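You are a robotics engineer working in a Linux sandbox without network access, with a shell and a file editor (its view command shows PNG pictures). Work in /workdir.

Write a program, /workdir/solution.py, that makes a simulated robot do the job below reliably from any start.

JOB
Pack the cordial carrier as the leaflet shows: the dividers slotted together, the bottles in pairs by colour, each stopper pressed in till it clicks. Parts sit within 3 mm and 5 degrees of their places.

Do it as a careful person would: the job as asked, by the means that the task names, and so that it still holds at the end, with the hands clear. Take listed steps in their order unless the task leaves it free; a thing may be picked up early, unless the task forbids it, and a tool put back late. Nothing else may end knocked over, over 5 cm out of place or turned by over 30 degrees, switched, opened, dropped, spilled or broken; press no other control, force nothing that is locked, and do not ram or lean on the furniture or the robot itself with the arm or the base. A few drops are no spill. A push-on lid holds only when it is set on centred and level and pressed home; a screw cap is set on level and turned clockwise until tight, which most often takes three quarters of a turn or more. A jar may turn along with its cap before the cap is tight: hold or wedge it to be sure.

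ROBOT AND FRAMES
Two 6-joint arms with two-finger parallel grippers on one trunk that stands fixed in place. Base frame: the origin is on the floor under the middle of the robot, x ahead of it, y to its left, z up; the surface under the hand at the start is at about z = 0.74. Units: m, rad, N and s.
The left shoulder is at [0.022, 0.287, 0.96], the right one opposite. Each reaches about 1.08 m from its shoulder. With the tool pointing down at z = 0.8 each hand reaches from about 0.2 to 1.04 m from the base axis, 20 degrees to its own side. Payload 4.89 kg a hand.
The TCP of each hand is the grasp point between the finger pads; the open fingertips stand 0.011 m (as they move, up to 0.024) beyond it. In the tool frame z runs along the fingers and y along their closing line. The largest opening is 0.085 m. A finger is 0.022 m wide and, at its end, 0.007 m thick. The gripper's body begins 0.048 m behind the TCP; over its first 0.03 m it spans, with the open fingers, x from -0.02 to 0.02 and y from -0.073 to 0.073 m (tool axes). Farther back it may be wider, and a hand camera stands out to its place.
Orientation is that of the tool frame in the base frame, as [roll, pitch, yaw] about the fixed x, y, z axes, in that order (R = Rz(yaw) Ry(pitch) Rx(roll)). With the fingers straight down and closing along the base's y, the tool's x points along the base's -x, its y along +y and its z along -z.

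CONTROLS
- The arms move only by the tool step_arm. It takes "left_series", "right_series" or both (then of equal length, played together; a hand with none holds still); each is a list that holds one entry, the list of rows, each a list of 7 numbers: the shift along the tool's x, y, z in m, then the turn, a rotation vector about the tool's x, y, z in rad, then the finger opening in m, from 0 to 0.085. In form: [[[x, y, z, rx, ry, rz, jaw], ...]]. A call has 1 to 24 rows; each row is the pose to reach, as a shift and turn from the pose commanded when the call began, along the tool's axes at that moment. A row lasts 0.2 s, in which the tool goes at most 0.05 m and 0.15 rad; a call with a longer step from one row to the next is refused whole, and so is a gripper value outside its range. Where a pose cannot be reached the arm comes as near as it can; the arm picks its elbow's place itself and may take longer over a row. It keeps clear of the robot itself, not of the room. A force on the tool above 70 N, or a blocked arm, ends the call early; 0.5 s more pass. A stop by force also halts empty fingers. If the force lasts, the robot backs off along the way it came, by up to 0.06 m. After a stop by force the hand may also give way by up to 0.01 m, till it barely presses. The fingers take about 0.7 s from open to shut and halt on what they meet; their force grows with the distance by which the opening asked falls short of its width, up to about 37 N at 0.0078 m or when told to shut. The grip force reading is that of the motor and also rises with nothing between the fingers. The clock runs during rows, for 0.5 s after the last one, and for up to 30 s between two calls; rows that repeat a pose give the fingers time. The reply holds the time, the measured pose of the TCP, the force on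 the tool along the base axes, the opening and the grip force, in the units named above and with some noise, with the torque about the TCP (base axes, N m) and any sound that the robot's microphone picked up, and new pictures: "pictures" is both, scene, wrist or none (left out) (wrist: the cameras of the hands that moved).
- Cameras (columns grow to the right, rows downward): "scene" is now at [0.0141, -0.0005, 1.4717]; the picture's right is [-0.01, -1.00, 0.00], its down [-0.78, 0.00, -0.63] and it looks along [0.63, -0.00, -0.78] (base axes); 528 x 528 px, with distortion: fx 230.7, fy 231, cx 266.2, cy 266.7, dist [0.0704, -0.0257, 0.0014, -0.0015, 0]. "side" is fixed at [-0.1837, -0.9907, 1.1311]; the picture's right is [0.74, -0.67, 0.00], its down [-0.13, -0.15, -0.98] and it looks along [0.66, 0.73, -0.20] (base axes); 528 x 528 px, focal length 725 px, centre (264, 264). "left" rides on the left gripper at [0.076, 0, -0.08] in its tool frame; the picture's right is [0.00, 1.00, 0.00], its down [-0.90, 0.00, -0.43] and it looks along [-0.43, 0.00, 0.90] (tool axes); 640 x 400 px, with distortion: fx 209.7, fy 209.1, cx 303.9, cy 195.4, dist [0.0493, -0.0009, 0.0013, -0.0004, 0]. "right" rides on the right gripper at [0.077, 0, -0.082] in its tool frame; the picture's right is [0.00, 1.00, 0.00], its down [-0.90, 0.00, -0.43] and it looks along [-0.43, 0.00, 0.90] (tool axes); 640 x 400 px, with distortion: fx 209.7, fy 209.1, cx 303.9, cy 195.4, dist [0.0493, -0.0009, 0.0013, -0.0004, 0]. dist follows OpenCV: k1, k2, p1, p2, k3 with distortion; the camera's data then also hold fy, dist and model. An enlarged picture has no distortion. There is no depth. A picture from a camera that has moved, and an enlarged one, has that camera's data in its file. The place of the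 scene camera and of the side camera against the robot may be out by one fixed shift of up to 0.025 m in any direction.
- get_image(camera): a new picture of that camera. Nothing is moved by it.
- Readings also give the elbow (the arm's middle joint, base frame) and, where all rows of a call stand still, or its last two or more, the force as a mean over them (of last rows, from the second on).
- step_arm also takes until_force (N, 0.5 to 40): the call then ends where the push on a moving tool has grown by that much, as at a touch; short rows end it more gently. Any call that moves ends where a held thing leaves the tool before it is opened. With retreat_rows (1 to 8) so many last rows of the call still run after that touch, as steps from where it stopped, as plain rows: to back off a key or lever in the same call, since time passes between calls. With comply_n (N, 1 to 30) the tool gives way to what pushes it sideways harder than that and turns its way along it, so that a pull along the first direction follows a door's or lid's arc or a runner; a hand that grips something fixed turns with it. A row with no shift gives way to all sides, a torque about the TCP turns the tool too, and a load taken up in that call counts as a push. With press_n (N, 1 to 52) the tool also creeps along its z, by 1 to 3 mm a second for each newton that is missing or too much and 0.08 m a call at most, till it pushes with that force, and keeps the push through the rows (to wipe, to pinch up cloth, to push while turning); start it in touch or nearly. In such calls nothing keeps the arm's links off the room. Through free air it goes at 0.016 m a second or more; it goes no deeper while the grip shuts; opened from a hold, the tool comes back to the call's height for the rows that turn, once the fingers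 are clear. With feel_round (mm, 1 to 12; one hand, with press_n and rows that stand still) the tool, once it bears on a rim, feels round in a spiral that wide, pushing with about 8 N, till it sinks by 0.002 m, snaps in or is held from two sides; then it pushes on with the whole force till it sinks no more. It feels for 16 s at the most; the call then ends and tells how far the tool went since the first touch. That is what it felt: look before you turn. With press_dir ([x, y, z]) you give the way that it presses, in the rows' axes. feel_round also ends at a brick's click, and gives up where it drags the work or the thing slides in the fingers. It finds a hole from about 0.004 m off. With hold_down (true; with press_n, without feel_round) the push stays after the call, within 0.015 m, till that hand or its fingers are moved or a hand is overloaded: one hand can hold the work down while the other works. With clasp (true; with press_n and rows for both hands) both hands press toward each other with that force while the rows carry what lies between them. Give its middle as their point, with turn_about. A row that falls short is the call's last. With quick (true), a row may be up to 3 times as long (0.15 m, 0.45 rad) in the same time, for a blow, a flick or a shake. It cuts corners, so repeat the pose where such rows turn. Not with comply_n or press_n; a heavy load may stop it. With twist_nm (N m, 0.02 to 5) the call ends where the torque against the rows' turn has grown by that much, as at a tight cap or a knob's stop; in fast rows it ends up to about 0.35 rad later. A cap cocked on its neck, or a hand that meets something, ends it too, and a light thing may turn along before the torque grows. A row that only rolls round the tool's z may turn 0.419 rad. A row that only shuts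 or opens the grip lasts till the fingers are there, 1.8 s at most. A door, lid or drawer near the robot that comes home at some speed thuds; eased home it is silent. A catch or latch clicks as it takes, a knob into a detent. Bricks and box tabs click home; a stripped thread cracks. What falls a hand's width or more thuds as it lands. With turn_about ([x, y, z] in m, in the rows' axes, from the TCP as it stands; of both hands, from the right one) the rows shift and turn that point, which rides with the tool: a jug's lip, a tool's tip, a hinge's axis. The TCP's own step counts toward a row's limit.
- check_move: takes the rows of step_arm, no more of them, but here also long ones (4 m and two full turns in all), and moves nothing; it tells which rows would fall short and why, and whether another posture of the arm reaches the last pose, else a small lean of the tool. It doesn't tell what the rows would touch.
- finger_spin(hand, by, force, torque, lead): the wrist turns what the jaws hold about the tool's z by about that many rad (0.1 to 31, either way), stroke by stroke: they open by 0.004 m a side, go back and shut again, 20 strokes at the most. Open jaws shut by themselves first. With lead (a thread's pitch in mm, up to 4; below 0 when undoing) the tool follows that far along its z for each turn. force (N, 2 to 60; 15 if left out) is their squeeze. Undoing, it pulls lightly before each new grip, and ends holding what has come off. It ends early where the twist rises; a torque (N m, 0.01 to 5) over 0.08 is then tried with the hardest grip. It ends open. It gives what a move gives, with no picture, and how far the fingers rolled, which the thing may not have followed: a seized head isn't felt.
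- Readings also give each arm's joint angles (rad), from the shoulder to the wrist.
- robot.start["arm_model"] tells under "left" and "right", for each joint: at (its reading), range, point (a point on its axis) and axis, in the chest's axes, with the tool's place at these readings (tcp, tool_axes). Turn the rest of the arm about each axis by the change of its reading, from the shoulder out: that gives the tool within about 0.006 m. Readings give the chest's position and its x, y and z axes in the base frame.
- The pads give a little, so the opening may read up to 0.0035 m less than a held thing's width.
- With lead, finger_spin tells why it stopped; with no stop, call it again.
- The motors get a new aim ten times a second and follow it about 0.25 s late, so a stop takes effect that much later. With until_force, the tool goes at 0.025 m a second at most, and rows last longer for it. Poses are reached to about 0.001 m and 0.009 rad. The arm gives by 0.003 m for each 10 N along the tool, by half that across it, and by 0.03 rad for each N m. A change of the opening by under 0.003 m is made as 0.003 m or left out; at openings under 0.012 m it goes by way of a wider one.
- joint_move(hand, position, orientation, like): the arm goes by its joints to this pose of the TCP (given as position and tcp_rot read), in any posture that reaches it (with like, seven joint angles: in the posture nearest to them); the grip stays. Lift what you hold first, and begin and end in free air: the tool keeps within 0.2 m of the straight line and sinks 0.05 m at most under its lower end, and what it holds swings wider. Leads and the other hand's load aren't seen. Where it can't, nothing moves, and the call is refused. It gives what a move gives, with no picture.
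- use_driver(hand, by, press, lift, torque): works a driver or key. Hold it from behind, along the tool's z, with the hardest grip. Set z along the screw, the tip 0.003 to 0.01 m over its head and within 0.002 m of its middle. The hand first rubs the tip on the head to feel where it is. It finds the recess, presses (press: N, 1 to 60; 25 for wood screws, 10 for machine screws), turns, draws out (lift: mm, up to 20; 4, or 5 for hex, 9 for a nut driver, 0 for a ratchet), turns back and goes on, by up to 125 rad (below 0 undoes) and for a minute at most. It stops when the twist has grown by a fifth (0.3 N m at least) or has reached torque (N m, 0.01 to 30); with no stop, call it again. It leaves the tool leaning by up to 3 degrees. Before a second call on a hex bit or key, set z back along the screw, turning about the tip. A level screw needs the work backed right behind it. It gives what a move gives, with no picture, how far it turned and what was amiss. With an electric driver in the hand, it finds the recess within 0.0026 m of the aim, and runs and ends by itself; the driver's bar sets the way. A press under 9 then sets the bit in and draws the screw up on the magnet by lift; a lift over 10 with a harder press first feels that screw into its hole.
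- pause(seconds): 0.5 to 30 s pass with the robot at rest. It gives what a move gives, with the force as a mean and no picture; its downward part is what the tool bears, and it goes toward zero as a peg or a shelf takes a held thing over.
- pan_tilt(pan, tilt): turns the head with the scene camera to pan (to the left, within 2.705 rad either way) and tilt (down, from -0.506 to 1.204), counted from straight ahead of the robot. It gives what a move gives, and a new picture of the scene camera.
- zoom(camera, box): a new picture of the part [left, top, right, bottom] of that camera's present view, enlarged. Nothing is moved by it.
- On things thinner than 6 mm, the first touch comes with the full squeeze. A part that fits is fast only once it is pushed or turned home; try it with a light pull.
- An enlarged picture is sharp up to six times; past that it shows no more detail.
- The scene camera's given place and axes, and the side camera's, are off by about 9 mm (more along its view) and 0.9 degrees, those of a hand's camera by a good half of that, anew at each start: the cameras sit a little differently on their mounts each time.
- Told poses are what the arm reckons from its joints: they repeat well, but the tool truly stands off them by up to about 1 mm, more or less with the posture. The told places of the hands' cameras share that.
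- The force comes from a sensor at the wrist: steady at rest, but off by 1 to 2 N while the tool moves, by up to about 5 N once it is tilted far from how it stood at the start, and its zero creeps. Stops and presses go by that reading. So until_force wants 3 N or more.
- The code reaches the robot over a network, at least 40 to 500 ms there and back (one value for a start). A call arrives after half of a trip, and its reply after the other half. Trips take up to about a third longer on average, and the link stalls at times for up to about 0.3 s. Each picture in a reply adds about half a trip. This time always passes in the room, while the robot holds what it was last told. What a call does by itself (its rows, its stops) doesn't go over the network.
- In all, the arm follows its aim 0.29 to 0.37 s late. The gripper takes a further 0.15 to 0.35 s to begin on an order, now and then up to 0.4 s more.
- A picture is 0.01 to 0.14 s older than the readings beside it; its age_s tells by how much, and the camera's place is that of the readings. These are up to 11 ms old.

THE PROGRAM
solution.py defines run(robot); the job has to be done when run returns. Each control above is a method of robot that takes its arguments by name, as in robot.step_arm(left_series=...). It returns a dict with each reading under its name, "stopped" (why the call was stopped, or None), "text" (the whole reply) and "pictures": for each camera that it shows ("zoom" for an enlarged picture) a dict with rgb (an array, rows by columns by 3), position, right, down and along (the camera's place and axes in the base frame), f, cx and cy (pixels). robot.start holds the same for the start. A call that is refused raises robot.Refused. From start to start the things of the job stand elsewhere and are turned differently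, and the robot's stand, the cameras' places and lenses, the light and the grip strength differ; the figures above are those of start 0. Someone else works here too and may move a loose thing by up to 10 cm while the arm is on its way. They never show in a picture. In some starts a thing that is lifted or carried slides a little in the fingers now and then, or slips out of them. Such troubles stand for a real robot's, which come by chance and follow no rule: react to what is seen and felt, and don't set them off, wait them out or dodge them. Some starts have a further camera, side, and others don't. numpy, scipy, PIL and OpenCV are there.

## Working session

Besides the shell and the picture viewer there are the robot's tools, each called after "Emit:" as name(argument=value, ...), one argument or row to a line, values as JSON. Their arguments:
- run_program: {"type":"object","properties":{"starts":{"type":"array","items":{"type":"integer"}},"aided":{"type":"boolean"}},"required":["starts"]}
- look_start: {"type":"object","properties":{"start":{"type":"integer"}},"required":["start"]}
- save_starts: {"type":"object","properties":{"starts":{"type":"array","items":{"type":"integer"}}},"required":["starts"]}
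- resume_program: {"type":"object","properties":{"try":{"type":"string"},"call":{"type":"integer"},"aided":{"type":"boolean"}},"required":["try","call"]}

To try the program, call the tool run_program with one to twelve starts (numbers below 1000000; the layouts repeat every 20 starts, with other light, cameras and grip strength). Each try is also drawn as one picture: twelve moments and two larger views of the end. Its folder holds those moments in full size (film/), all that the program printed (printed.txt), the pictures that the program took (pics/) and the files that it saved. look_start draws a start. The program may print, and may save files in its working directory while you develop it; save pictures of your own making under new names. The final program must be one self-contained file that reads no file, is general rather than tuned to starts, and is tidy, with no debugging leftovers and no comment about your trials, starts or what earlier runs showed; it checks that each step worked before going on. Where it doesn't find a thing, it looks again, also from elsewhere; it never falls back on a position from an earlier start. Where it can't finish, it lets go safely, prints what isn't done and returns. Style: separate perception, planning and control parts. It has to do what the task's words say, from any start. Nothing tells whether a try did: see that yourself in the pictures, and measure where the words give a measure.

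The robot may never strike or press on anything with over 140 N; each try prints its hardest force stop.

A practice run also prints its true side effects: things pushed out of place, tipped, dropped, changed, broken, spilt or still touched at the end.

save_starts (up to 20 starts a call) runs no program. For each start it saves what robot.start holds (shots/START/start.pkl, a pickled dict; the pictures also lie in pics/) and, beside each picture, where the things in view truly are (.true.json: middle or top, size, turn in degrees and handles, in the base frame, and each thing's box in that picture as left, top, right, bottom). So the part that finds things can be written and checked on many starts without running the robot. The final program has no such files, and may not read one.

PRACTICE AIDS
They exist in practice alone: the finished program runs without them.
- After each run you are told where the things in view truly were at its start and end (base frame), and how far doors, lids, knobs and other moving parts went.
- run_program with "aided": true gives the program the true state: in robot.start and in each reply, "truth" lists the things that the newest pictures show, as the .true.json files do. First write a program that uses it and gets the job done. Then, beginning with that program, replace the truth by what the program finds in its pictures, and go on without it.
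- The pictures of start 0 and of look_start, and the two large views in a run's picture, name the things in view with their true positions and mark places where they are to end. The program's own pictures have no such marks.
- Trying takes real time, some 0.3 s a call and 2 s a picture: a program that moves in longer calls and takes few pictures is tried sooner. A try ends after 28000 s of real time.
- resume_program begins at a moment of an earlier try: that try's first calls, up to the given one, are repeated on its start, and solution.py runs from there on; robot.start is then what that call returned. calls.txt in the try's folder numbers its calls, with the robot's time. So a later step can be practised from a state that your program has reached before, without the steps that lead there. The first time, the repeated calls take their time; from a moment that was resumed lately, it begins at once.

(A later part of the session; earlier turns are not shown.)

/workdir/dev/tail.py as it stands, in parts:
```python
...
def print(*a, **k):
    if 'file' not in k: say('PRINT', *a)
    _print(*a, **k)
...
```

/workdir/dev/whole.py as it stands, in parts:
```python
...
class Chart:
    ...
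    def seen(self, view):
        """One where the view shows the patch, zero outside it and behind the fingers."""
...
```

Emit:
run_program(
  starts=[301,302,304,309,311,312,314,315,318,319],
)

```text
start 301: the program ran to its end; ended at 1328 s after 766 calls; force stops 0; side effects: none; picture: runs/036_start301/film.png
truly, at the start (base frame, m): short divider middle [0.79, -0.2, 0.782], turned 0.0 degrees; short divider middle [0.79, -0.26, 0.782], turned 0.0 degrees; handle divider middle [0.925, -0.28, 0.818], turned -90.0 degrees; elderflower gift bottle middle [0.741, 0.351, 0.81], turned 94.0 degrees; elderflower gift bottle middle [0.76, 0.12, 0.81], turned -90.0 degrees; rosehip gift bottle middle [0.765, 0.188, 0.81], turned 162.0 degrees; rosehip gift bottle middle [0.892, 0.196, 0.81], turned -24.0 degrees; sloe gift bottle middle [0.85, 0.348, 0.81], turned -167.0 degrees; sloe gift bottle middle [0.87, 0.12, 0.81], turned -90.0 degrees; cork stopper middle [0.646, -0.417, 0.754], turned -41.0 degrees; cork stopper middle [0.676, -0.344, 0.754], turned 141.0 degrees; cork stopper middle [0.79, -0.399, 0.769], turned -90.0 degrees; cork stopper middle [0.79, -0.341, 0.769], turned -90.0 degrees; cork stopper middle [0.826, -0.438, 0.765], turned -174.0 degrees; cork stopper middle [0.898, -0.358, 0.763], turned -89.0 degrees; bottle carrier middle [0.82, -0.045, 0.786], turned -90.0 degrees
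truly, at the end (base frame, m): short divider middle [0.82, -0.018, 0.79], turned 0.0 degrees; short divider middle [0.82, -0.074, 0.79], turned 0.0 degrees; handle divider middle [0.82, -0.046, 0.826], turned -90.0 degrees; elderflower gift bottle middle [0.792, 0.011, 0.818], turned 64.0 degrees; elderflower gift bottle middle [0.85, 0.01, 0.818], turned -90.0 degrees; rosehip gift bottle middle [0.85, -0.046, 0.818], turned 149.0 degrees; rosehip gift bottle middle [0.791, -0.046, 0.818], turned -41.0 degrees; sloe gift bottle middle [0.849, -0.102, 0.818], turned 163.0 degrees; sloe gift bottle middle [0.791, -0.102, 0.818], turned -102.0 degrees; cork stopper middle [0.85, 0.01, 0.877], turned -7.0 degrees; cork stopper middle [0.85, -0.046, 0.877], turned 164.0 degrees; cork stopper middle [0.792, 0.011, 0.877], turned -59.0 degrees; cork stopper middle [0.791, -0.046, 0.877], turned -73.0 degrees; cork stopper middle [0.849, -0.102, 0.877], turned -97.0 degrees; cork stopper middle [0.791, -0.102, 0.877], turned -145.0 degrees
stopper of the far red bottle: the fingers did not shut on the stopper as they should
The carrier is packed.

start 302: the program ran to its end; ended at 1392 s after 733 calls; force stops 0; side effects: none; picture: runs/036_start302/film.png
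truly, at the start (base frame, m): short divider middle [0.69, -0.2, 0.782], turned 0.0 degrees; short divider middle [0.69, -0.26, 0.782], turned 0.0 degrees; handle divider middle [0.825, -0.28, 0.818], turned -90.0 degrees; elderflower gift bottle middle [0.671, 0.318, 0.81], turned -69.0 degrees; elderflower gift bottle middle [0.645, 0.134, 0.81], turned -99.0 degrees; rosehip gift bottle middle [0.66, 0.205, 0.81], turned -90.0 degrees; rosehip gift bottle middle [0.735, 0.215, 0.81], turned -47.0 degrees; sloe gift bottle middle [0.77, 0.29, 0.81], turned -90.0 degrees; sloe gift bottle middle [0.77, 0.12, 0.81], turned -90.0 degrees; cork stopper middle [0.563, -0.426, 0.754], turned -65.0 degrees; cork stopper middle [0.641, -0.305, 0.765], turned 150.0 degrees; cork stopper middle [0.696, -0.492, 0.754], turned 124.0 degrees; cork stopper middle [0.69, -0.341, 0.769], turned -90.0 degrees; cork stopper middle [0.798, -0.396, 0.763], turned 88.0 degrees; cork stopper middle [0.748, -0.341, 0.769], turned -90.0 degrees; bottle carrier middle [0.72, -0.045, 0.786], turned -90.0 degrees
truly, at the end (base frame, m): short divider middle [0.722, -0.018, 0.79], turned 0.0 degrees; short divider middle [0.721, -0.074, 0.79], turned 0.0 degrees; handle divider middle [0.721, -0.046, 0.826], turned -90.0 degrees; elderflower gift bottle middle [0.749, 0.01, 0.818], turned -86.0 degrees; elderflower gift bottle middle [0.694, 0.01, 0.818], turned -113.0 degrees; rosehip gift bottle middle [0.749, -0.046, 0.818], turned -107.0 degrees; rosehip gift bottle middle [0.693, -0.047, 0.818], turned -63.0 degrees; sloe gift bottle middle [0.693, -0.103, 0.818], turned -111.0 degrees; sloe gift bottle middle [0.749, -0.101, 0.818], turned -106.0 degrees; cork stopper middle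 [0.693, -0.103, 0.877], turned -144.0 degrees; cork stopper middle [0.749, 0.01, 0.877], turned -108.0 degrees; cork stopper middle [0.693, -0.047, 0.877], turned -50.0 degrees; cork stopper middle [0.749, -0.046, 0.877], turned -77.0 degrees; cork stopper middle [0.694, 0.01, 0.877], turned 121.0 degrees; cork stopper middle [0.749, -0.101, 0.877], turned -76.0 degrees
The carrier is packed.

start 304: the program ran to its end; ended at 1075 s after 669 calls; force stops 0; side effects: none; picture: runs/036_start304/film.png
truly, at the start (base frame, m): short divider middle [0.59, -0.25, 0.782], turned 0.0 degrees; short divider middle [0.59, -0.31, 0.782], turned 0.0 degrees; handle divider middle [0.725, -0.33, 0.818], turned -90.0 degrees; elderflower gift bottle middle [0.578, 0.297, 0.81], turned -58.0 degrees; elderflower gift bottle middle [0.56, 0.07, 0.81], turned -90.0 degrees; rosehip gift bottle middle [0.56, 0.155, 0.81], turned -90.0 degrees; rosehip gift bottle middle [0.654, 0.198, 0.81], turned 30.0 degrees; sloe gift bottle middle [0.666, 0.38, 0.763], turned -179.0 degrees; sloe gift bottle middle [0.683, 0.105, 0.81], turned -45.0 degrees; cork stopper middle [0.455, -0.447, 0.754], turned -180.0 degrees; cork stopper middle [0.498, -0.347, 0.765], turned -101.0 degrees; cork stopper middle [0.583, -0.491, 0.765], turned 165.0 degrees; cork stopper middle [0.627, -0.349, 0.765], turned 65.0 degrees; cork stopper middle [0.642, -0.504, 0.754], turned 26.0 degrees; cork stopper middle [0.686, -0.392, 0.765], turned -139.0 degrees; bottle carrier middle [0.62, -0.095, 0.786], turned -90.0 degrees
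truly, at the end (base frame, m): short divider middle [0.622, -0.067, 0.79], turned 0.0 degrees; short divider middle [0.622, -0.122, 0.79], turned 0.0 degrees; handle divider middle [0.622, -0.095, 0.826], turned -90.0 degrees; elderflower gift bottle middle [0.649, -0.038, 0.818], turned -86.0 degrees; elderflower gift bottle middle [0.593, -0.038, 0.818], turned -105.0 degrees; rosehip gift bottle middle [0.649, -0.094, 0.818], turned -105.0 degrees; rosehip gift bottle middle [0.593, -0.093, 0.818], turned 17.0 degrees; sloe gift bottle middle [0.594, -0.15, 0.818], turned 21.0 degrees; sloe gift bottle middle [0.65, -0.149, 0.818], turned -58.0 degrees; cork stopper middle [0.649, -0.038, 0.877], turned -132.0 degrees; cork stopper middle [0.649, -0.094, 0.877], turned -76.0 degrees; cork stopper middle [0.593, -0.038, 0.877], turned -136.0 degrees; cork stopper middle [0.594, -0.15, 0.877], turned 126.0 degrees; cork stopper middle [0.593, -0.093, 0.877], turned 58.0 degrees; cork stopper middle [0.65, -0.149, 0.877], turned -124.0 degrees
The carrier is packed.

start 309: the program ran to its end; ended at 1123 s after 680 calls; force stops 0; side effects: none; picture: runs/036_start309/film.png
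truly, at the start (base frame, m): short divider middle [0.74, -0.1, 0.782], turned 0.0 degrees; short divider middle [0.74, -0.16, 0.782], turned 0.0 degrees; handle divider middle [0.875, -0.18, 0.818], turned -90.0 degrees; elderflower gift bottle middle [0.694, 0.391, 0.81], turned -130.0 degrees; elderflower gift bottle middle [0.71, 0.22, 0.81], turned -90.0 degrees; rosehip gift bottle middle [0.71, 0.305, 0.81], turned -90.0 degrees; rosehip gift bottle middle [0.86, 0.293, 0.81], turned 73.0 degrees; sloe gift bottle middle [0.79, 0.407, 0.81], turned -93.0 degrees; sloe gift bottle middle [0.834, 0.202, 0.81], turned -62.0 degrees; cork stopper middle [0.63, -0.288, 0.755], turned 77.0 degrees; cork stopper middle [0.629, -0.232, 0.754], turned -139.0 degrees; cork stopper middle [0.74, -0.299, 0.769], turned -90.0 degrees; cork stopper middle [0.74, -0.241, 0.769], turned -90.0 degrees; cork stopper middle [0.844, -0.334, 0.765], turned 121.0 degrees; cork stopper middle [0.798, -0.241, 0.769], turned -90.0 degrees; bottle carrier middle [0.77, 0.055, 0.786], turned -90.0 degrees
truly, at the end (base frame, m): short divider middle [0.771, 0.083, 0.79], turned 0.0 degrees; short divider middle [0.771, 0.028, 0.79], turned 0.0 degrees; handle divider middle [0.772, 0.055, 0.826], turned -90.0 degrees; elderflower gift bottle middle [0.742, 0.112, 0.818], turned -157.0 degrees; elderflower gift bottle middle [0.8, 0.111, 0.818], turned -88.0 degrees; rosehip gift bottle middle [0.744, 0.056, 0.818], turned -104.0 degrees; rosehip gift bottle middle [0.8, 0.054, 0.818], turned 57.0 degrees; sloe gift bottle middle [0.8, 0.0, 0.818], turned -123.0 degrees; sloe gift bottle middle [0.742, -0.002, 0.818], turned -76.0 degrees; cork stopper middle [0.742, -0.002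, 0.877], turned -114.0 degrees; cork stopper middle [0.744, 0.056, 0.877], turned -72.0 degrees; cork stopper middle [0.8, 0.0, 0.877], turned -76.0 degrees; cork stopper middle [0.8, 0.054, 0.877], turned -76.0 degrees; cork stopper middle [0.8, 0.111, 0.877], turned 149.0 degrees; cork stopper middle [0.742, 0.112, 0.877], turned -60.0 degrees
stopper of the far red bottle: the fingers did not shut on the stopper as they should
The carrier is packed.

start 311: the program ran to its end; ended at 1297 s after 713 calls; force stops 0; side effects: none; picture: runs/036_start311/film.png
truly, at the start (base frame, m): short divider middle [0.74, -0.25, 0.782], turned 0.0 degrees; short divider middle [0.74, -0.31, 0.782], turned 0.0 degrees; handle divider middle [0.875, -0.33, 0.818], turned -90.0 degrees; elderflower gift bottle middle [0.729, 0.253, 0.81], turned 45.0 degrees; elderflower gift bottle middle [0.711, 0.047, 0.81], turned -107.0 degrees; rosehip gift bottle middle [0.715, 0.143, 0.81], turned -145.0 degrees; rosehip gift bottle middle [0.816, 0.141, 0.81], turned 147.0 degrees; sloe gift bottle middle [0.849, 0.236, 0.81], turned -94.0 degrees; sloe gift bottle middle [0.82, 0.07, 0.81], turned -90.0 degrees; cork stopper middle [0.605, -0.473, 0.754], turned -62.0 degrees; cork stopper middle [0.625, -0.379, 0.754], turned 71.0 degrees; cork stopper middle [0.74, -0.449, 0.769], turned -90.0 degrees; cork stopper middle [0.74, -0.391, 0.769], turned -90.0 degrees; cork stopper middle [0.779, -0.504, 0.754], turned 37.0 degrees; cork stopper middle [0.798, -0.391, 0.769], turned -90.0 degrees; bottle carrier middle [0.77, -0.095, 0.786], turned -90.0 degrees
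truly, at the end (base frame, m): short divider middle [0.772, -0.069, 0.79], turned 0.0 degrees; short divider middle [0.771, -0.124, 0.79], turned 0.0 degrees; handle divider middle [0.771, -0.097, 0.826], turned -90.0 degrees; elderflower gift bottle middle [0.744, -0.04, 0.818], turned 31.0 degrees; elderflower gift bottle middle [0.8, -0.041, 0.818], turned -111.0 degrees; rosehip gift bottle middle [0.744, -0.097, 0.818], turned -158.0 degrees; rosehip gift bottle middle [0.8, -0.096, 0.818], turned 113.0 degrees; sloe gift bottle middle [0.743, -0.153, 0.818], turned -121.0 degrees; sloe gift bottle middle [0.802, -0.152, 0.818], turned -105.0 degrees; cork stopper middle [0.8, -0.041, 0.877], turned -18.0 degrees; cork stopper middle [0.802, -0.152, 0.877], turned 84.0 degrees; cork stopper middle [0.743, -0.153, 0.877], turned -75.0 degrees; cork stopper middle [0.744, -0.04, 0.877], turned -58.0 degrees; cork stopper middle [0.8, -0.096, 0.877], turned 59.0 degrees; cork stopper middle [0.744, -0.097, 0.877], turned -76.0 degrees
far red bottle: the red bottle slipped out of the fingers
stopper of the near purple bottle: no stopper that could be taken is in sight
The carrier is packed.

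start 312: the program ran to its end; ended at 1414 s after 721 calls; force stops 0; side effects: none; picture: runs/036_start312/film.png
truly, at the start (base frame, m): short divider middle [0.74, -0.2, 0.782], turned 0.0 degrees; short divider middle [0.74, -0.26, 0.782], turned 0.0 degrees; handle divider middle [0.875, -0.28, 0.818], turned -90.0 degrees; elderflower gift bottle middle [0.685, 0.321, 0.81], turned 58.0 degrees; elderflower gift bottle middle [0.69, 0.124, 0.81], turned 8.0 degrees; rosehip gift bottle middle [0.697, 0.22, 0.81], turned -60.0 degrees; rosehip gift bottle middle [0.788, 0.213, 0.81], turned 166.0 degrees; sloe gift bottle middle [0.821, 0.428, 0.763], turned 1.0 degrees; sloe gift bottle middle [0.8, 0.098, 0.81], turned 139.0 degrees; cork stopper middle [0.709, -0.443, 0.765], turned 28.0 degrees; cork stopper middle [0.619, -0.383, 0.754], turned -143.0 degrees; cork stopper middle [0.74, -0.399, 0.769], turned -90.0 degrees; cork stopper middle [0.74, -0.341, 0.769], turned -90.0 degrees; cork stopper middle [0.827, -0.454, 0.754], turned 111.0 degrees; cork stopper middle [0.829, -0.338, 0.765], turned 3.0 degrees; bottle carrier middle [0.77, -0.045, 0.786], turned -90.0 degrees
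truly, at the end (base frame, m): short divider middle [0.772, -0.016, 0.79], turned 0.0 degrees; short divider middle [0.772, -0.072, 0.79], turned 0.0 degrees; handle divider middle [0.772, -0.045, 0.826], turned -90.0 degrees; elderflower gift bottle middle [0.742, 0.013, 0.818], turned 28.0 degrees; elderflower gift bottle middle [0.799, 0.013, 0.818], turned 11.0 degrees; rosehip gift bottle middle [0.799, -0.045, 0.818], turned -78.0 degrees; rosehip gift bottle middle [0.743, -0.045, 0.818], turned 154.0 degrees; sloe gift bottle middle [0.743, -0.1, 0.818], turned -118.0 degrees; sloe gift bottle middle [0.8, -0.101, 0.818], turned 123.0 degrees; cork stopper middle [0.799, 0.013, 0.877], turned 115.0 degrees; cork stopper middle [0.743, -0.1, 0.877], turned -35.0 degrees; cork stopper middle [0.743, -0.045, 0.877], turned -62.0 degrees; cork stopper middle [0.742, 0.013, 0.877], turned -60.0 degrees; cork stopper middle [0.799, -0.045, 0.877], turned 140.0 degrees; cork stopper middle [0.8, -0.101, 0.877], turned 19.0 degrees
stopper of the far yellow bottle: the stopper is no longer where it was
The carrier is packed.

start 314: the program ran to its end; ended at 1209 s after 639 calls; force stops 0; side effects: none; picture: runs/036_start314/film.png
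truly, at the start (base frame, m): short divider middle [0.79, -0.15, 0.782], turned 0.0 degrees; short divider middle [0.79, -0.21, 0.782], turned 0.0 degrees; handle divider middle [0.925, -0.23, 0.818], turned -90.0 degrees; elderflower gift bottle middle [0.76, 0.34, 0.81], turned -90.0 degrees; elderflower gift bottle middle [0.76, 0.17, 0.81], turned -90.0 degrees; rosehip gift bottle middle [0.76, 0.255, 0.81], turned -90.0 degrees; rosehip gift bottle middle [0.87, 0.255, 0.81], turned -90.0 degrees; sloe gift bottle middle [0.888, 0.323, 0.81], turned -135.0 degrees; sloe gift bottle middle [0.87, 0.17, 0.81], turned -90.0 degrees; cork stopper middle [0.671, -0.398, 0.754], turned 97.0 degrees; cork stopper middle [0.67, -0.293, 0.754], turned -124.0 degrees; cork stopper middle [0.805, -0.441, 0.752], turned -173.0 degrees; cork stopper middle [0.79, -0.291, 0.769], turned -90.0 degrees; cork stopper middle [0.868, -0.421, 0.751], turned 27.0 degrees; cork stopper middle [0.848, -0.291, 0.769], turned -90.0 degrees; bottle carrier middle [0.82, 0.005, 0.786], turned -90.0 degrees
truly, at the end (base frame, m): short divider middle [0.821, 0.031, 0.79], turned 0.0 degrees; short divider middle [0.821, -0.024, 0.79], turned 0.0 degrees; handle divider middle [0.821, 0.003, 0.826], turned -90.0 degrees; elderflower gift bottle middle [0.849, 0.06, 0.818], turned -106.0 degrees; elderflower gift bottle middle [0.793, 0.061, 0.818], turned -103.0 degrees; rosehip gift bottle middle [0.85, 0.005, 0.818], turned -109.0 degrees; rosehip gift bottle middle [0.792, 0.004, 0.818], turned -107.0 degrees; sloe gift bottle middle [0.793, -0.053, 0.818], turned -154.0 degrees; sloe gift bottle middle [0.849, -0.052, 0.818], turned -103.0 degrees; cork stopper middle [0.849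, 0.06, 0.877], turned 127.0 degrees; cork stopper middle [0.85, 0.005, 0.877], turned -125.0 degrees; cork stopper middle [0.793, -0.053, 0.877], turned 145.0 degrees; cork stopper middle [0.849, -0.052, 0.877], turned -76.0 degrees; cork stopper middle [0.792, 0.004, 0.877], turned 164.0 degrees; cork stopper middle [0.793, 0.061, 0.877], turned -72.0 degrees
The carrier is packed.

start 315: the program ran to its end; ended at 1053 s after 655 calls; force stops 0; side effects: none; picture: runs/036_start315/film.png
truly, at the start (base frame, m): short divider middle [0.74, -0.15, 0.782], turned 0.0 degrees; short divider middle [0.74, -0.21, 0.782], turned 0.0 degrees; handle divider middle [0.875, -0.23, 0.818], turned -90.0 degrees; elderflower gift bottle middle [0.693, 0.371, 0.81], turned -115.0 degrees; elderflower gift bottle middle [0.699, 0.18, 0.81], turned 49.0 degrees; rosehip gift bottle middle [0.71, 0.255, 0.81], turned -90.0 degrees; rosehip gift bottle middle [0.82, 0.255, 0.81], turned -90.0 degrees; sloe gift bottle middle [0.797, 0.329, 0.81], turned 134.0 degrees; sloe gift bottle middle [0.8, 0.185, 0.81], turned -86.0 degrees; cork stopper middle [0.583, -0.359, 0.754], turned -66.0 degrees; cork stopper middle [0.616, -0.269, 0.754], turned -62.0 degrees; cork stopper middle [0.74, -0.349, 0.769], turned -90.0 degrees; cork stopper middle [0.743, -0.244, 0.763], turned 178.0 degrees; cork stopper middle [0.781, -0.415, 0.752], turned 179.0 degrees; cork stopper middle [0.798, -0.291, 0.769], turned -90.0 degrees; bottle carrier middle [0.77, 0.005, 0.786], turned -90.0 degrees
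truly, at the end (base frame, m): short divider middle [0.77, 0.032, 0.79], turned 0.0 degrees; short divider middle [0.77, -0.023, 0.79], turned 0.0 degrees; handle divider middle [0.77, 0.005, 0.826], turned -90.0 degrees; elderflower gift bottle middle [0.742, 0.063, 0.818], turned -143.0 degrees; elderflower gift bottle middle [0.798, 0.063, 0.818], turned 51.0 degrees; rosehip gift bottle middle [0.8, 0.006, 0.818], turned -105.0 degrees; rosehip gift bottle middle [0.743, 0.005, 0.818], turned -102.0 degrees; sloe gift bottle middle [0.798, -0.051, 0.818], turned 104.0 degrees; sloe gift bottle middle [0.743, -0.051, 0.818], turned -100.0 degrees; cork stopper middle [0.798, 0.063, 0.877], turned -35.0 degrees; cork stopper middle [0.8, 0.006, 0.877], turned -46.0 degrees; cork stopper middle [0.742, 0.063, 0.877], turned -63.0 degrees; cork stopper middle [0.743, -0.051, 0.877], turned 170.0 degrees; cork stopper middle [0.743, 0.005, 0.877], turned -90.0 degrees; cork stopper middle [0.798, -0.051, 0.877], turned -101.0 degrees
stopper of the far purple bottle: the stopper slipped out of the fingers
The carrier is packed.

start 318: the program ran to its end; ended at 1458 s after 729 calls; force stops 0; side effects: none; picture: runs/036_start318/film.png
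truly, at the start (base frame, m): short divider middle [0.59, -0.05, 0.782], turned 0.0 degrees; short divider middle [0.59, -0.11, 0.782], turned 0.0 degrees; handle divider middle [0.725, -0.13, 0.818], turned -90.0 degrees; elderflower gift bottle middle [0.541, 0.571, 0.763], turned 0.0 degrees; elderflower gift bottle middle [0.539, 0.268, 0.81], turned 127.0 degrees; rosehip gift bottle middle [0.56, 0.355, 0.81], turned -90.0 degrees; rosehip gift bottle middle [0.7, 0.342, 0.81], turned 9.0 degrees; sloe gift bottle middle [0.64, 0.436, 0.81], turned -120.0 degrees; sloe gift bottle middle [0.698, 0.272, 0.81], turned -118.0 degrees; cork stopper middle [0.472, -0.305, 0.754], turned -108.0 degrees; cork stopper middle [0.475, -0.168, 0.751], turned 74.0 degrees; cork stopper middle [0.59, -0.249, 0.769], turned -90.0 degrees; cork stopper middle [0.59, -0.191, 0.769], turned -90.0 degrees; cork stopper middle [0.658, -0.304, 0.754], turned -68.0 degrees; cork stopper middle [0.657, -0.144, 0.763], turned -7.0 degrees; bottle carrier middle [0.62, 0.105, 0.786], turned -90.0 degrees
truly, at the end (base frame, m): short divider middle [0.621, 0.134, 0.79], turned 0.0 degrees; short divider middle [0.622, 0.079, 0.79], turned 0.0 degrees; handle divider middle [0.622, 0.107, 0.826], turned -90.0 degrees; elderflower gift bottle middle [0.593, 0.163, 0.818], turned -103.0 degrees; elderflower gift bottle middle [0.649, 0.163, 0.818], turned 114.0 degrees; rosehip gift bottle middle [0.594, 0.106, 0.818], turned -114.0 degrees; rosehip gift bottle middle [0.649, 0.106, 0.818], turned -6.0 degrees; sloe gift bottle middle [0.651, 0.053, 0.818], turned -163.0 degrees; sloe gift bottle middle [0.593, 0.049, 0.818], turned -132.0 degrees; cork stopper middle [0.649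, 0.163, 0.877], turned -77.0 degrees; cork stopper middle [0.593, 0.049, 0.877], turned -49.0 degrees; cork stopper middle [0.593, 0.163, 0.877], turned -59.0 degrees; cork stopper middle [0.651, 0.053, 0.877], turned -69.0 degrees; cork stopper middle [0.649, 0.106, 0.877], turned -39.0 degrees; cork stopper middle [0.594, 0.106, 0.877], turned -141.0 degrees
The carrier is packed.

start 319: the program ran to its end; ended at 1113 s after 676 calls; force stops 0; side effects: none; picture: runs/036_start319/film.png
truly, at the start (base frame, m): short divider middle [0.79, -0.15, 0.782], turned 0.0 degrees; short divider middle [0.79, -0.21, 0.782], turned 0.0 degrees; handle divider middle [0.925, -0.23, 0.818], turned -90.0 degrees; elderflower gift bottle middle [0.775, 0.473, 0.763], turned -179.0 degrees; elderflower gift bottle middle [0.744, 0.192, 0.81], turned -4.0 degrees; rosehip gift bottle middle [0.76, 0.255, 0.81], turned -90.0 degrees; rosehip gift bottle middle [0.87, 0.255, 0.81], turned -90.0 degrees; sloe gift bottle middle [0.87, 0.34, 0.81], turned -90.0 degrees; sloe gift bottle middle [0.87, 0.17, 0.81], turned -90.0 degrees; cork stopper middle [0.699, -0.324, 0.765], turned 158.0 degrees; cork stopper middle [0.669, -0.249, 0.754], turned -30.0 degrees; cork stopper middle [0.799, -0.39, 0.765], turned 95.0 degrees; cork stopper middle [0.79, -0.291, 0.769], turned -90.0 degrees; cork stopper middle [0.848, -0.349, 0.769], turned -90.0 degrees; cork stopper middle [0.848, -0.291, 0.769], turned -90.0 degrees
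truly, at the end (base frame, m): short divider middle [0.819, 0.032, 0.79], turned 0.0 degrees; short divider middle [0.82, -0.024, 0.79], turned 0.0 degrees; handle divider middle [0.819, 0.004, 0.826], turned -90.0 degrees; elderflower gift bottle middle [0.791, 0.061, 0.818], turned 126.0 degrees; elderflower gift bottle middle [0.849, 0.062, 0.818], turned -5.0 degrees; rosehip gift bottle middle [0.849, 0.005, 0.818], turned -105.0 degrees; rosehip gift bottle middle [0.791, 0.005, 0.818], turned -106.0 degrees; sloe gift bottle middle [0.85, -0.051, 0.818], turned -116.0 degrees; sloe gift bottle middle [0.792, -0.052, 0.818], turned -105.0 degrees; cork stopper middle [0.849, 0.062, 0.877], turned -173.0 degrees; cork stopper middle [0.849, 0.005, 0.877], turned -32.0 degrees; cork stopper middle [0.85, -0.051, 0.877], turned 155.0 degrees; cork stopper middle [0.791, -0.052, 0.877], turned -74.0 degrees; cork stopper middle [0.791, 0.005, 0.877], turned -62.0 degrees; cork stopper middle [0.791, 0.061, 0.877], turned -61.0 degrees
The carrier is packed.
```

```bash
cd /workdir && cat > solution.py <<'E'
import numpy as np
def run(robot):
    T = []
    for cam in ('scene', 'left', 'right'):
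        t = robot.get_image(camera=cam)['truth']; T += t['things'] if isinstance(t, dict) else t
    c = [x for x in T if x['name'].startswith('bottle carrier')]
    if not c: print('carrier not listed'); return
    c = c[0]; print('carrier', c['centre'], c['yaw'])
    S = np.array([(x, y) for x in (28, -28) for y in (56, 0, -56)] + [(0, 28), (0, -28), (0, 0)]); seen = {}
    for x in T:
        if 'gift' in x['name'] or 'divider' in x['name']:
            d = (np.array(x['centre']) - c['centre'])[:2] * 1000 - S; k = np.linalg.norm(d, axis=1).argmin()
            seen[k] = (x['name'][:5], round(float(np.linalg.norm(d[k])), 1), x['tilt'])
    print([seen[k] for k in sorted(seen)])
E
```

```text
(no output)
```

Emit:
resume_program(
  try="036_start311",
  call=713,
  aided=true,
)

```text
start 311: the program ran to its end; ended at 1298 s after 3 calls; force stops 0; side effects: none; picture: runs/037_start311/film.png
truly, at the start (base frame, m): short divider middle [0.74, -0.25, 0.782], turned 0.0 degrees; short divider middle [0.74, -0.31, 0.782], turned 0.0 degrees; handle divider middle [0.875, -0.33, 0.818], turned -90.0 degrees; elderflower gift bottle middle [0.729, 0.253, 0.81], turned 45.0 degrees; elderflower gift bottle middle [0.711, 0.047, 0.81], turned -107.0 degrees; rosehip gift bottle middle [0.715, 0.143, 0.81], turned -145.0 degrees; rosehip gift bottle middle [0.816, 0.141, 0.81], turned 147.0 degrees; sloe gift bottle middle [0.849, 0.236, 0.81], turned -94.0 degrees; sloe gift bottle middle [0.82, 0.07, 0.81], turned -90.0 degrees; cork stopper middle [0.605, -0.473, 0.754], turned -62.0 degrees; cork stopper middle [0.625, -0.379, 0.754], turned 71.0 degrees; cork stopper middle [0.74, -0.449, 0.769], turned -90.0 degrees; cork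 stopper middle [0.74, -0.391, 0.769], turned -90.0 degrees; cork stopper middle [0.779, -0.504, 0.754], turned 37.0 degrees; cork stopper middle [0.798, -0.391, 0.769], turned -90.0 degrees; bottle carrier middle [0.77, -0.095, 0.786], turned -90.0 degrees
truly, at the end (base frame, m): short divider middle [0.772, -0.069, 0.79], turned 0.0 degrees; short divider middle [0.771, -0.124, 0.79], turned 0.0 degrees; handle divider middle [0.771, -0.097, 0.826], turned -90.0 degrees; elderflower gift bottle middle [0.744, -0.04, 0.818], turned 31.0 degrees; elderflower gift bottle middle [0.8, -0.041, 0.818], turned -111.0 degrees; rosehip gift bottle middle [0.744, -0.097, 0.818], turned -158.0 degrees; rosehip gift bottle middle [0.8, -0.096, 0.818], turned 113.0 degrees; sloe gift bottle middle [0.743, -0.153, 0.818], turned -121.0 degrees; sloe gift bottle middle [0.802, -0.152, 0.818], turned -105.0 degrees; cork stopper middle [0.8, -0.041, 0.877], turned -18.0 degrees; cork stopper middle [0.802, -0.152, 0.877], turned 84.0 degrees; cork stopper middle [0.743, -0.153, 0.877], turned -75.0 degrees; cork stopper middle [0.744, -0.04, 0.877], turned -58.0 degrees; cork stopper middle [0.8, -0.096, 0.877], turned 59.0 degrees; cork stopper middle [0.744, -0.097, 0.877], turned -76.0 degrees
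carrier not listed
```

Emit:
resume_program(
  try="036_start318",
  call=729,
  aided=true,
)

```text
start 318: the program ran to its end; ended at 1460 s after 3 calls; force stops 0; side effects: none; picture: runs/038_start318/film.png
truly, at the start (base frame, m): short divider middle [0.59, -0.05, 0.782], turned 0.0 degrees; short divider middle [0.59, -0.11, 0.782], turned 0.0 degrees; handle divider middle [0.725, -0.13, 0.818], turned -90.0 degrees; elderflower gift bottle middle [0.541, 0.571, 0.763], turned 0.0 degrees; elderflower gift bottle middle [0.539, 0.268, 0.81], turned 127.0 degrees; rosehip gift bottle middle [0.56, 0.355, 0.81], turned -90.0 degrees; rosehip gift bottle middle [0.7, 0.342, 0.81], turned 9.0 degrees; sloe gift bottle middle [0.64, 0.436, 0.81], turned -120.0 degrees; sloe gift bottle middle [0.698, 0.272, 0.81], turned -118.0 degrees; cork stopper middle [0.472, -0.305, 0.754], turned -108.0 degrees; cork stopper middle [0.475, -0.168, 0.751], turned 74.0 degrees; cork stopper middle [0.59, -0.249, 0.769], turned -90.0 degrees; cork stopper middle [0.59, -0.191, 0.769], turned -90.0 degrees; cork stopper middle [0.658, -0.304, 0.754], turned -68.0 degrees; cork stopper middle [0.657, -0.144, 0.763], turned -7.0 degrees; bottle carrier middle [0.62, 0.105, 0.786], turned -90.0 degrees
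truly, at the end (base frame, m): short divider middle [0.621, 0.134, 0.79], turned 0.0 degrees; short divider middle [0.622, 0.079, 0.79], turned 0.0 degrees; handle divider middle [0.622, 0.107, 0.826], turned -90.0 degrees; elderflower gift bottle middle [0.593, 0.163, 0.818], turned -103.0 degrees; elderflower gift bottle middle [0.649, 0.163, 0.818], turned 114.0 degrees; rosehip gift bottle middle [0.594, 0.106, 0.818], turned -114.0 degrees; rosehip gift bottle middle [0.649, 0.106, 0.818], turned -6.0 degrees; sloe gift bottle middle [0.651, 0.053, 0.818], turned -163.0 degrees; sloe gift bottle middle [0.593, 0.049, 0.818], turned -132.0 degrees; cork stopper middle [0.649, 0.163, 0.877], turned -77.0 degrees; cork stopper middle [0.593, 0.049, 0.877], turned -49.0 degrees; cork stopper middle [0.593, 0.163, 0.877], turned -59.0 degrees; cork stopper middle [0.651, 0.053, 0.877], turned -69.0 degrees; cork stopper middle [0.649, 0.106, 0.877], turned -39.0 degrees; cork stopper middle [0.594, 0.106, 0.877], turned -141.0 degrees
carrier not listed
```

Emit:
resume_program(
  try="036_start319",
  call=676,
  aided=true,
)

```text
start 319: the program ran to its end; ended at 1113 s after 3 calls; force stops 0; side effects: none; picture: runs/039_start319/film.png
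truly, at the start (base frame, m): short divider middle [0.79, -0.15, 0.782], turned 0.0 degrees; short divider middle [0.79, -0.21, 0.782], turned 0.0 degrees; handle divider middle [0.925, -0.23, 0.818], turned -90.0 degrees; elderflower gift bottle middle [0.775, 0.473, 0.763], turned -179.0 degrees; elderflower gift bottle middle [0.744, 0.192, 0.81], turned -4.0 degrees; rosehip gift bottle middle [0.76, 0.255, 0.81], turned -90.0 degrees; rosehip gift bottle middle [0.87, 0.255, 0.81], turned -90.0 degrees; sloe gift bottle middle [0.87, 0.34, 0.81], turned -90.0 degrees; sloe gift bottle middle [0.87, 0.17, 0.81], turned -90.0 degrees; cork stopper middle [0.699, -0.324, 0.765], turned 158.0 degrees; cork stopper middle [0.669, -0.249, 0.754], turned -30.0 degrees; cork stopper middle [0.799, -0.39, 0.765], turned 95.0 degrees; cork stopper middle [0.79, -0.291, 0.769], turned -90.0 degrees; cork stopper middle [0.848, -0.349, 0.769], turned -90.0 degrees; cork stopper middle [0.848, -0.291, 0.769], turned -90.0 degrees
truly, at the end (base frame, m): short divider middle [0.819, 0.032, 0.79], turned 0.0 degrees; short divider middle [0.82, -0.024, 0.79], turned 0.0 degrees; handle divider middle [0.819, 0.004, 0.826], turned -90.0 degrees; elderflower gift bottle middle [0.791, 0.061, 0.818], turned 126.0 degrees; elderflower gift bottle middle [0.849, 0.062, 0.818], turned -5.0 degrees; rosehip gift bottle middle [0.849, 0.005, 0.818], turned -105.0 degrees; rosehip gift bottle middle [0.791, 0.005, 0.818], turned -106.0 degrees; sloe gift bottle middle [0.85, -0.051, 0.818], turned -116.0 degrees; sloe gift bottle middle [0.792, -0.052, 0.818], turned -105.0 degrees; cork stopper middle [0.849, 0.062, 0.877], turned -173.0 degrees; cork stopper middle [0.849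, 0.005, 0.877], turned -32.0 degrees; cork stopper middle [0.85, -0.051, 0.877], turned 155.0 degrees; cork stopper middle [0.791, -0.052, 0.877], turned -74.0 degrees; cork stopper middle [0.791, 0.005, 0.877], turned -62.0 degrees; cork stopper middle [0.791, 0.061, 0.877], turned -61.0 degrees
carrier not listed
```

```bash
cd /workdir && cp dev/final_v3.py solution.py && cmp solution.py runs/036_start319/solution.py && echo "final file restored"
```

```text
final file restored
```

```bash
cd /workdir && cat > solution.py <<'E'
import numpy as np
def run(robot):
    def truth(r):
        t = r['truth']; return t['things'] if isinstance(t, dict) else t
    T = truth(robot.get_image(camera='scene'))
    h = [x for x in T if x['name'].startswith('handle')][0]['centre']
    for dx, dy in ((-0.1, 0), (-0.1, -0.12), (-0.2, 0)):
        robot.joint_move(hand='right', position=[h[0] + dx, h[1] + dy, 1.03], orientation=[np.pi, 0, np.pi])
        T += truth(robot.get_image(camera='right'))
        c = [x for x in T if x['name'].startswith('bottle carrier')]
        if c: break
    if not c: print('carrier not listed'); return
    c = c[0]; print('carrier', c['centre'], c['yaw'])
    S = np.array([(x, y) for x in (28, -28) for y in (56, 0, -56)] + [(0, 28), (0, -28), (0, 0)]); seen = {}
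    for x in T:
        if 'gift' in x['name'] or 'divider' in x['name']:
            d = (np.array(x['centre']) - c['centre'])[:2] * 1000 - S; k = np.linalg.norm(d, axis=1).argmin()
            seen[k] = (x['name'][:5], round(float(np.linalg.norm(d[k])), 1), x['tilt'])
    print([seen[k] for k in sorted(seen)])
E
```

```text
(no output)
```

Emit:
resume_program(
  try="036_start319",
  call=676,
  aided=true,
)

```text
start 319: the program ran to its end; ended at 1116 s after 3 calls; force stops 0; side effects: none; picture: runs/040_start319/film.png
truly, at the start (base frame, m): short divider middle [0.79, -0.15, 0.782], turned 0.0 degrees; short divider middle [0.79, -0.21, 0.782], turned 0.0 degrees; handle divider middle [0.925, -0.23, 0.818], turned -90.0 degrees; elderflower gift bottle middle [0.775, 0.473, 0.763], turned -179.0 degrees; elderflower gift bottle middle [0.744, 0.192, 0.81], turned -4.0 degrees; rosehip gift bottle middle [0.76, 0.255, 0.81], turned -90.0 degrees; rosehip gift bottle middle [0.87, 0.255, 0.81], turned -90.0 degrees; sloe gift bottle middle [0.87, 0.34, 0.81], turned -90.0 degrees; sloe gift bottle middle [0.87, 0.17, 0.81], turned -90.0 degrees; cork stopper middle [0.699, -0.324, 0.765], turned 158.0 degrees; cork stopper middle [0.669, -0.249, 0.754], turned -30.0 degrees; cork stopper middle [0.799, -0.39, 0.765], turned 95.0 degrees; cork stopper middle [0.79, -0.291, 0.769], turned -90.0 degrees; cork stopper middle [0.848, -0.349, 0.769], turned -90.0 degrees; cork stopper middle [0.848, -0.291, 0.769], turned -90.0 degrees
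truly, at the end (base frame, m): short divider middle [0.819, 0.032, 0.79], turned 0.0 degrees; short divider middle [0.82, -0.024, 0.79], turned 0.0 degrees; handle divider middle [0.819, 0.004, 0.826], turned -90.0 degrees; elderflower gift bottle middle [0.791, 0.061, 0.818], turned 126.0 degrees; elderflower gift bottle middle [0.849, 0.062, 0.818], turned -5.0 degrees; rosehip gift bottle middle [0.849, 0.005, 0.818], turned -105.0 degrees; rosehip gift bottle middle [0.791, 0.005, 0.818], turned -106.0 degrees; sloe gift bottle middle [0.85, -0.051, 0.818], turned -116.0 degrees; sloe gift bottle middle [0.792, -0.052, 0.818], turned -105.0 degrees; cork stopper middle [0.849, 0.062, 0.877], turned -173.0 degrees; cork stopper middle [0.849, 0.005, 0.877], turned -32.0 degrees; cork stopper middle [0.85, -0.051, 0.877], turned 155.0 degrees; cork stopper middle [0.791, -0.052, 0.877], turned -74.0 degrees; cork stopper middle [0.791, 0.005, 0.877], turned -62.0 degrees; cork stopper middle [0.791, 0.061, 0.877], turned -61.0 degrees; bottle carrier middle [0.82, 0.005, 0.786], turned -90.0 degrees
carrier [0.82, 0.005, 0.786] -90.0
[('elder', 1.4, 0), ('roseh', 1.0, 0), ('sloe ', 2.0, 0), ('elder', 1.0, 0), ('roseh', 1.0, 0), ('sloe ', 1.0, 0), ('short', 1.4, 0), ('short', 1.0, 0), ('handl', 1.4, 0)]
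```

Emit:
resume_program(
  try="036_start318",
  call=729,
  aided=true,
)

```text
start 318: the program ran to its end; ended at 1463 s after 3 calls; force stops 0; side effects: none; picture: runs/041_start318/film.png
truly, at the start (base frame, m): short divider middle [0.59, -0.05, 0.782], turned 0.0 degrees; short divider middle [0.59, -0.11, 0.782], turned 0.0 degrees; handle divider middle [0.725, -0.13, 0.818], turned -90.0 degrees; elderflower gift bottle middle [0.541, 0.571, 0.763], turned 0.0 degrees; elderflower gift bottle middle [0.539, 0.268, 0.81], turned 127.0 degrees; rosehip gift bottle middle [0.56, 0.355, 0.81], turned -90.0 degrees; rosehip gift bottle middle [0.7, 0.342, 0.81], turned 9.0 degrees; sloe gift bottle middle [0.64, 0.436, 0.81], turned -120.0 degrees; sloe gift bottle middle [0.698, 0.272, 0.81], turned -118.0 degrees; cork stopper middle [0.472, -0.305, 0.754], turned -108.0 degrees; cork stopper middle [0.475, -0.168, 0.751], turned 74.0 degrees; cork stopper middle [0.59, -0.249, 0.769], turned -90.0 degrees; cork stopper middle [0.59, -0.191, 0.769], turned -90.0 degrees; cork stopper middle [0.658, -0.304, 0.754], turned -68.0 degrees; cork stopper middle [0.657, -0.144, 0.763], turned -7.0 degrees; bottle carrier middle [0.62, 0.105, 0.786], turned -90.0 degrees
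truly, at the end (base frame, m): short divider middle [0.621, 0.134, 0.79], turned 0.0 degrees; short divider middle [0.622, 0.079, 0.79], turned 0.0 degrees; handle divider middle [0.622, 0.107, 0.826], turned -90.0 degrees; elderflower gift bottle middle [0.593, 0.163, 0.818], turned -103.0 degrees; elderflower gift bottle middle [0.649, 0.163, 0.818], turned 114.0 degrees; rosehip gift bottle middle [0.594, 0.106, 0.818], turned -114.0 degrees; rosehip gift bottle middle [0.649, 0.106, 0.818], turned -6.0 degrees; sloe gift bottle middle [0.651, 0.053, 0.818], turned -163.0 degrees; sloe gift bottle middle [0.593, 0.049, 0.818], turned -132.0 degrees; cork stopper middle [0.649, 0.163, 0.877], turned -77.0 degrees; cork stopper middle [0.593, 0.049, 0.877], turned -49.0 degrees; cork stopper middle [0.593, 0.163, 0.877], turned -59.0 degrees; cork stopper middle [0.651, 0.053, 0.877], turned -69.0 degrees; cork stopper middle [0.649, 0.106, 0.877], turned -39.0 degrees; cork stopper middle [0.594, 0.106, 0.877], turned -141.0 degrees; bottle carrier middle [0.622, 0.107, 0.786], turned -90.0 degrees
carrier [0.622, 0.107, 0.786] -90.0
[('elder', 1.0, 0), ('roseh', 1.4, 0), ('sloe ', 2.2, 0), ('elder', 1.0, 0), ('roseh', 1.0, 0), ('sloe ', 2.2, 0), ('short', 1.4, 0), ('short', 0.0, 0), ('handl', 0.0, 0)]
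```

Emit:
resume_program(
  try="036_start311",
  call=713,
  aided=true,
)

```text
start 311: the program ran to its end; ended at 1300 s after 3 calls; force stops 0; side effects: none; picture: runs/042_start311/film.png
truly, at the start (base frame, m): short divider middle [0.74, -0.25, 0.782], turned 0.0 degrees; short divider middle [0.74, -0.31, 0.782], turned 0.0 degrees; handle divider middle [0.875, -0.33, 0.818], turned -90.0 degrees; elderflower gift bottle middle [0.729, 0.253, 0.81], turned 45.0 degrees; elderflower gift bottle middle [0.711, 0.047, 0.81], turned -107.0 degrees; rosehip gift bottle middle [0.715, 0.143, 0.81], turned -145.0 degrees; rosehip gift bottle middle [0.816, 0.141, 0.81], turned 147.0 degrees; sloe gift bottle middle [0.849, 0.236, 0.81], turned -94.0 degrees; sloe gift bottle middle [0.82, 0.07, 0.81], turned -90.0 degrees; cork stopper middle [0.605, -0.473, 0.754], turned -62.0 degrees; cork stopper middle [0.625, -0.379, 0.754], turned 71.0 degrees; cork stopper middle [0.74, -0.449, 0.769], turned -90.0 degrees; cork stopper middle [0.74, -0.391, 0.769], turned -90.0 degrees; cork stopper middle [0.779, -0.504, 0.754], turned 37.0 degrees; cork stopper middle [0.798, -0.391, 0.769], turned -90.0 degrees; bottle carrier middle [0.77, -0.095, 0.786], turned -90.0 degrees
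truly, at the end (base frame, m): short divider middle [0.772, -0.069, 0.79], turned 0.0 degrees; short divider middle [0.771, -0.124, 0.79], turned 0.0 degrees; handle divider middle [0.771, -0.097, 0.826], turned -90.0 degrees; elderflower gift bottle middle [0.744, -0.04, 0.818], turned 31.0 degrees; elderflower gift bottle middle [0.8, -0.041, 0.818], turned -111.0 degrees; rosehip gift bottle middle [0.744, -0.097, 0.818], turned -158.0 degrees; rosehip gift bottle middle [0.8, -0.096, 0.818], turned 113.0 degrees; sloe gift bottle middle [0.743, -0.153, 0.818], turned -121.0 degrees; sloe gift bottle middle [0.802, -0.152, 0.818], turned -105.0 degrees; cork stopper middle [0.8, -0.041, 0.877], turned -18.0 degrees; cork stopper middle [0.802, -0.152, 0.877], turned 84.0 degrees; cork stopper middle [0.743, -0.153, 0.877], turned -75.0 degrees; cork stopper middle [0.744, -0.04, 0.877], turned -58.0 degrees; cork stopper middle [0.8, -0.096, 0.877], turned 59.0 degrees; cork stopper middle [0.744, -0.097, 0.877], turned -76.0 degrees; bottle carrier middle [0.772, -0.096, 0.786], turned -90.0 degrees
carrier [0.772, -0.096, 0.786] -90.0
[('elder', 1.0, 0), ('roseh', 0.0, 0), ('sloe ', 2.0, 0), ('elder', 0.0, 0), ('roseh', 1.0, 0), ('sloe ', 1.4, 0), ('short', 1.0, 0), ('short', 1.0, 0), ('handl', 1.4, 0)]
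```

```bash
cd /workdir && cp dev/final_v3.py solution.py && cmp solution.py runs/036_start319/solution.py && echo "final file restored"
```

```text
final file restored
```

```bash
cd /workdir && cmp solution.py dev/final_v3.py && cmp solution.py runs/036_*/solution.py && echo same && python3 -m py_compile solution.py && echo compiles && grep -nE "truth|open\(|pickle|\.json|imwrite|\.save\(" solution.py; wc -l solution.py; ls runs | tail -8
```

```text
1905 solution.py
036_start318
036_start319
037_start311
038_start318
039_start319
040_start319
041_start318
042_start311cmp: invalid --ignore-initial value ‘runs/036_start302/solution.py’
cmp: Try 'cmp --help' for more information.
```

```bash
cd /workdir && for f in runs/036_*/solution.py; do cmp -s solution.py $f && echo "same $f" || echo "DIFF $f"; done; python3 -m py_compile solution.py && echo compiles; grep -nE "truth|[^_a-z.]open\(|pickle|\.json|imwrite|\.save\(" solution.py || echo "no file or truth use"
```

```text
same runs/036_start301/solution.py
same runs/036_start302/solution.py
same runs/036_start304/solution.py
same runs/036_start309/solution.py
same runs/036_start311/solution.py
same runs/036_start312/solution.py
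same runs/036_start314/solution.py
same runs/036_start315/solution.py
same runs/036_start318/solution.py
same runs/036_start319/solution.py
compiles
no file or truth use
```

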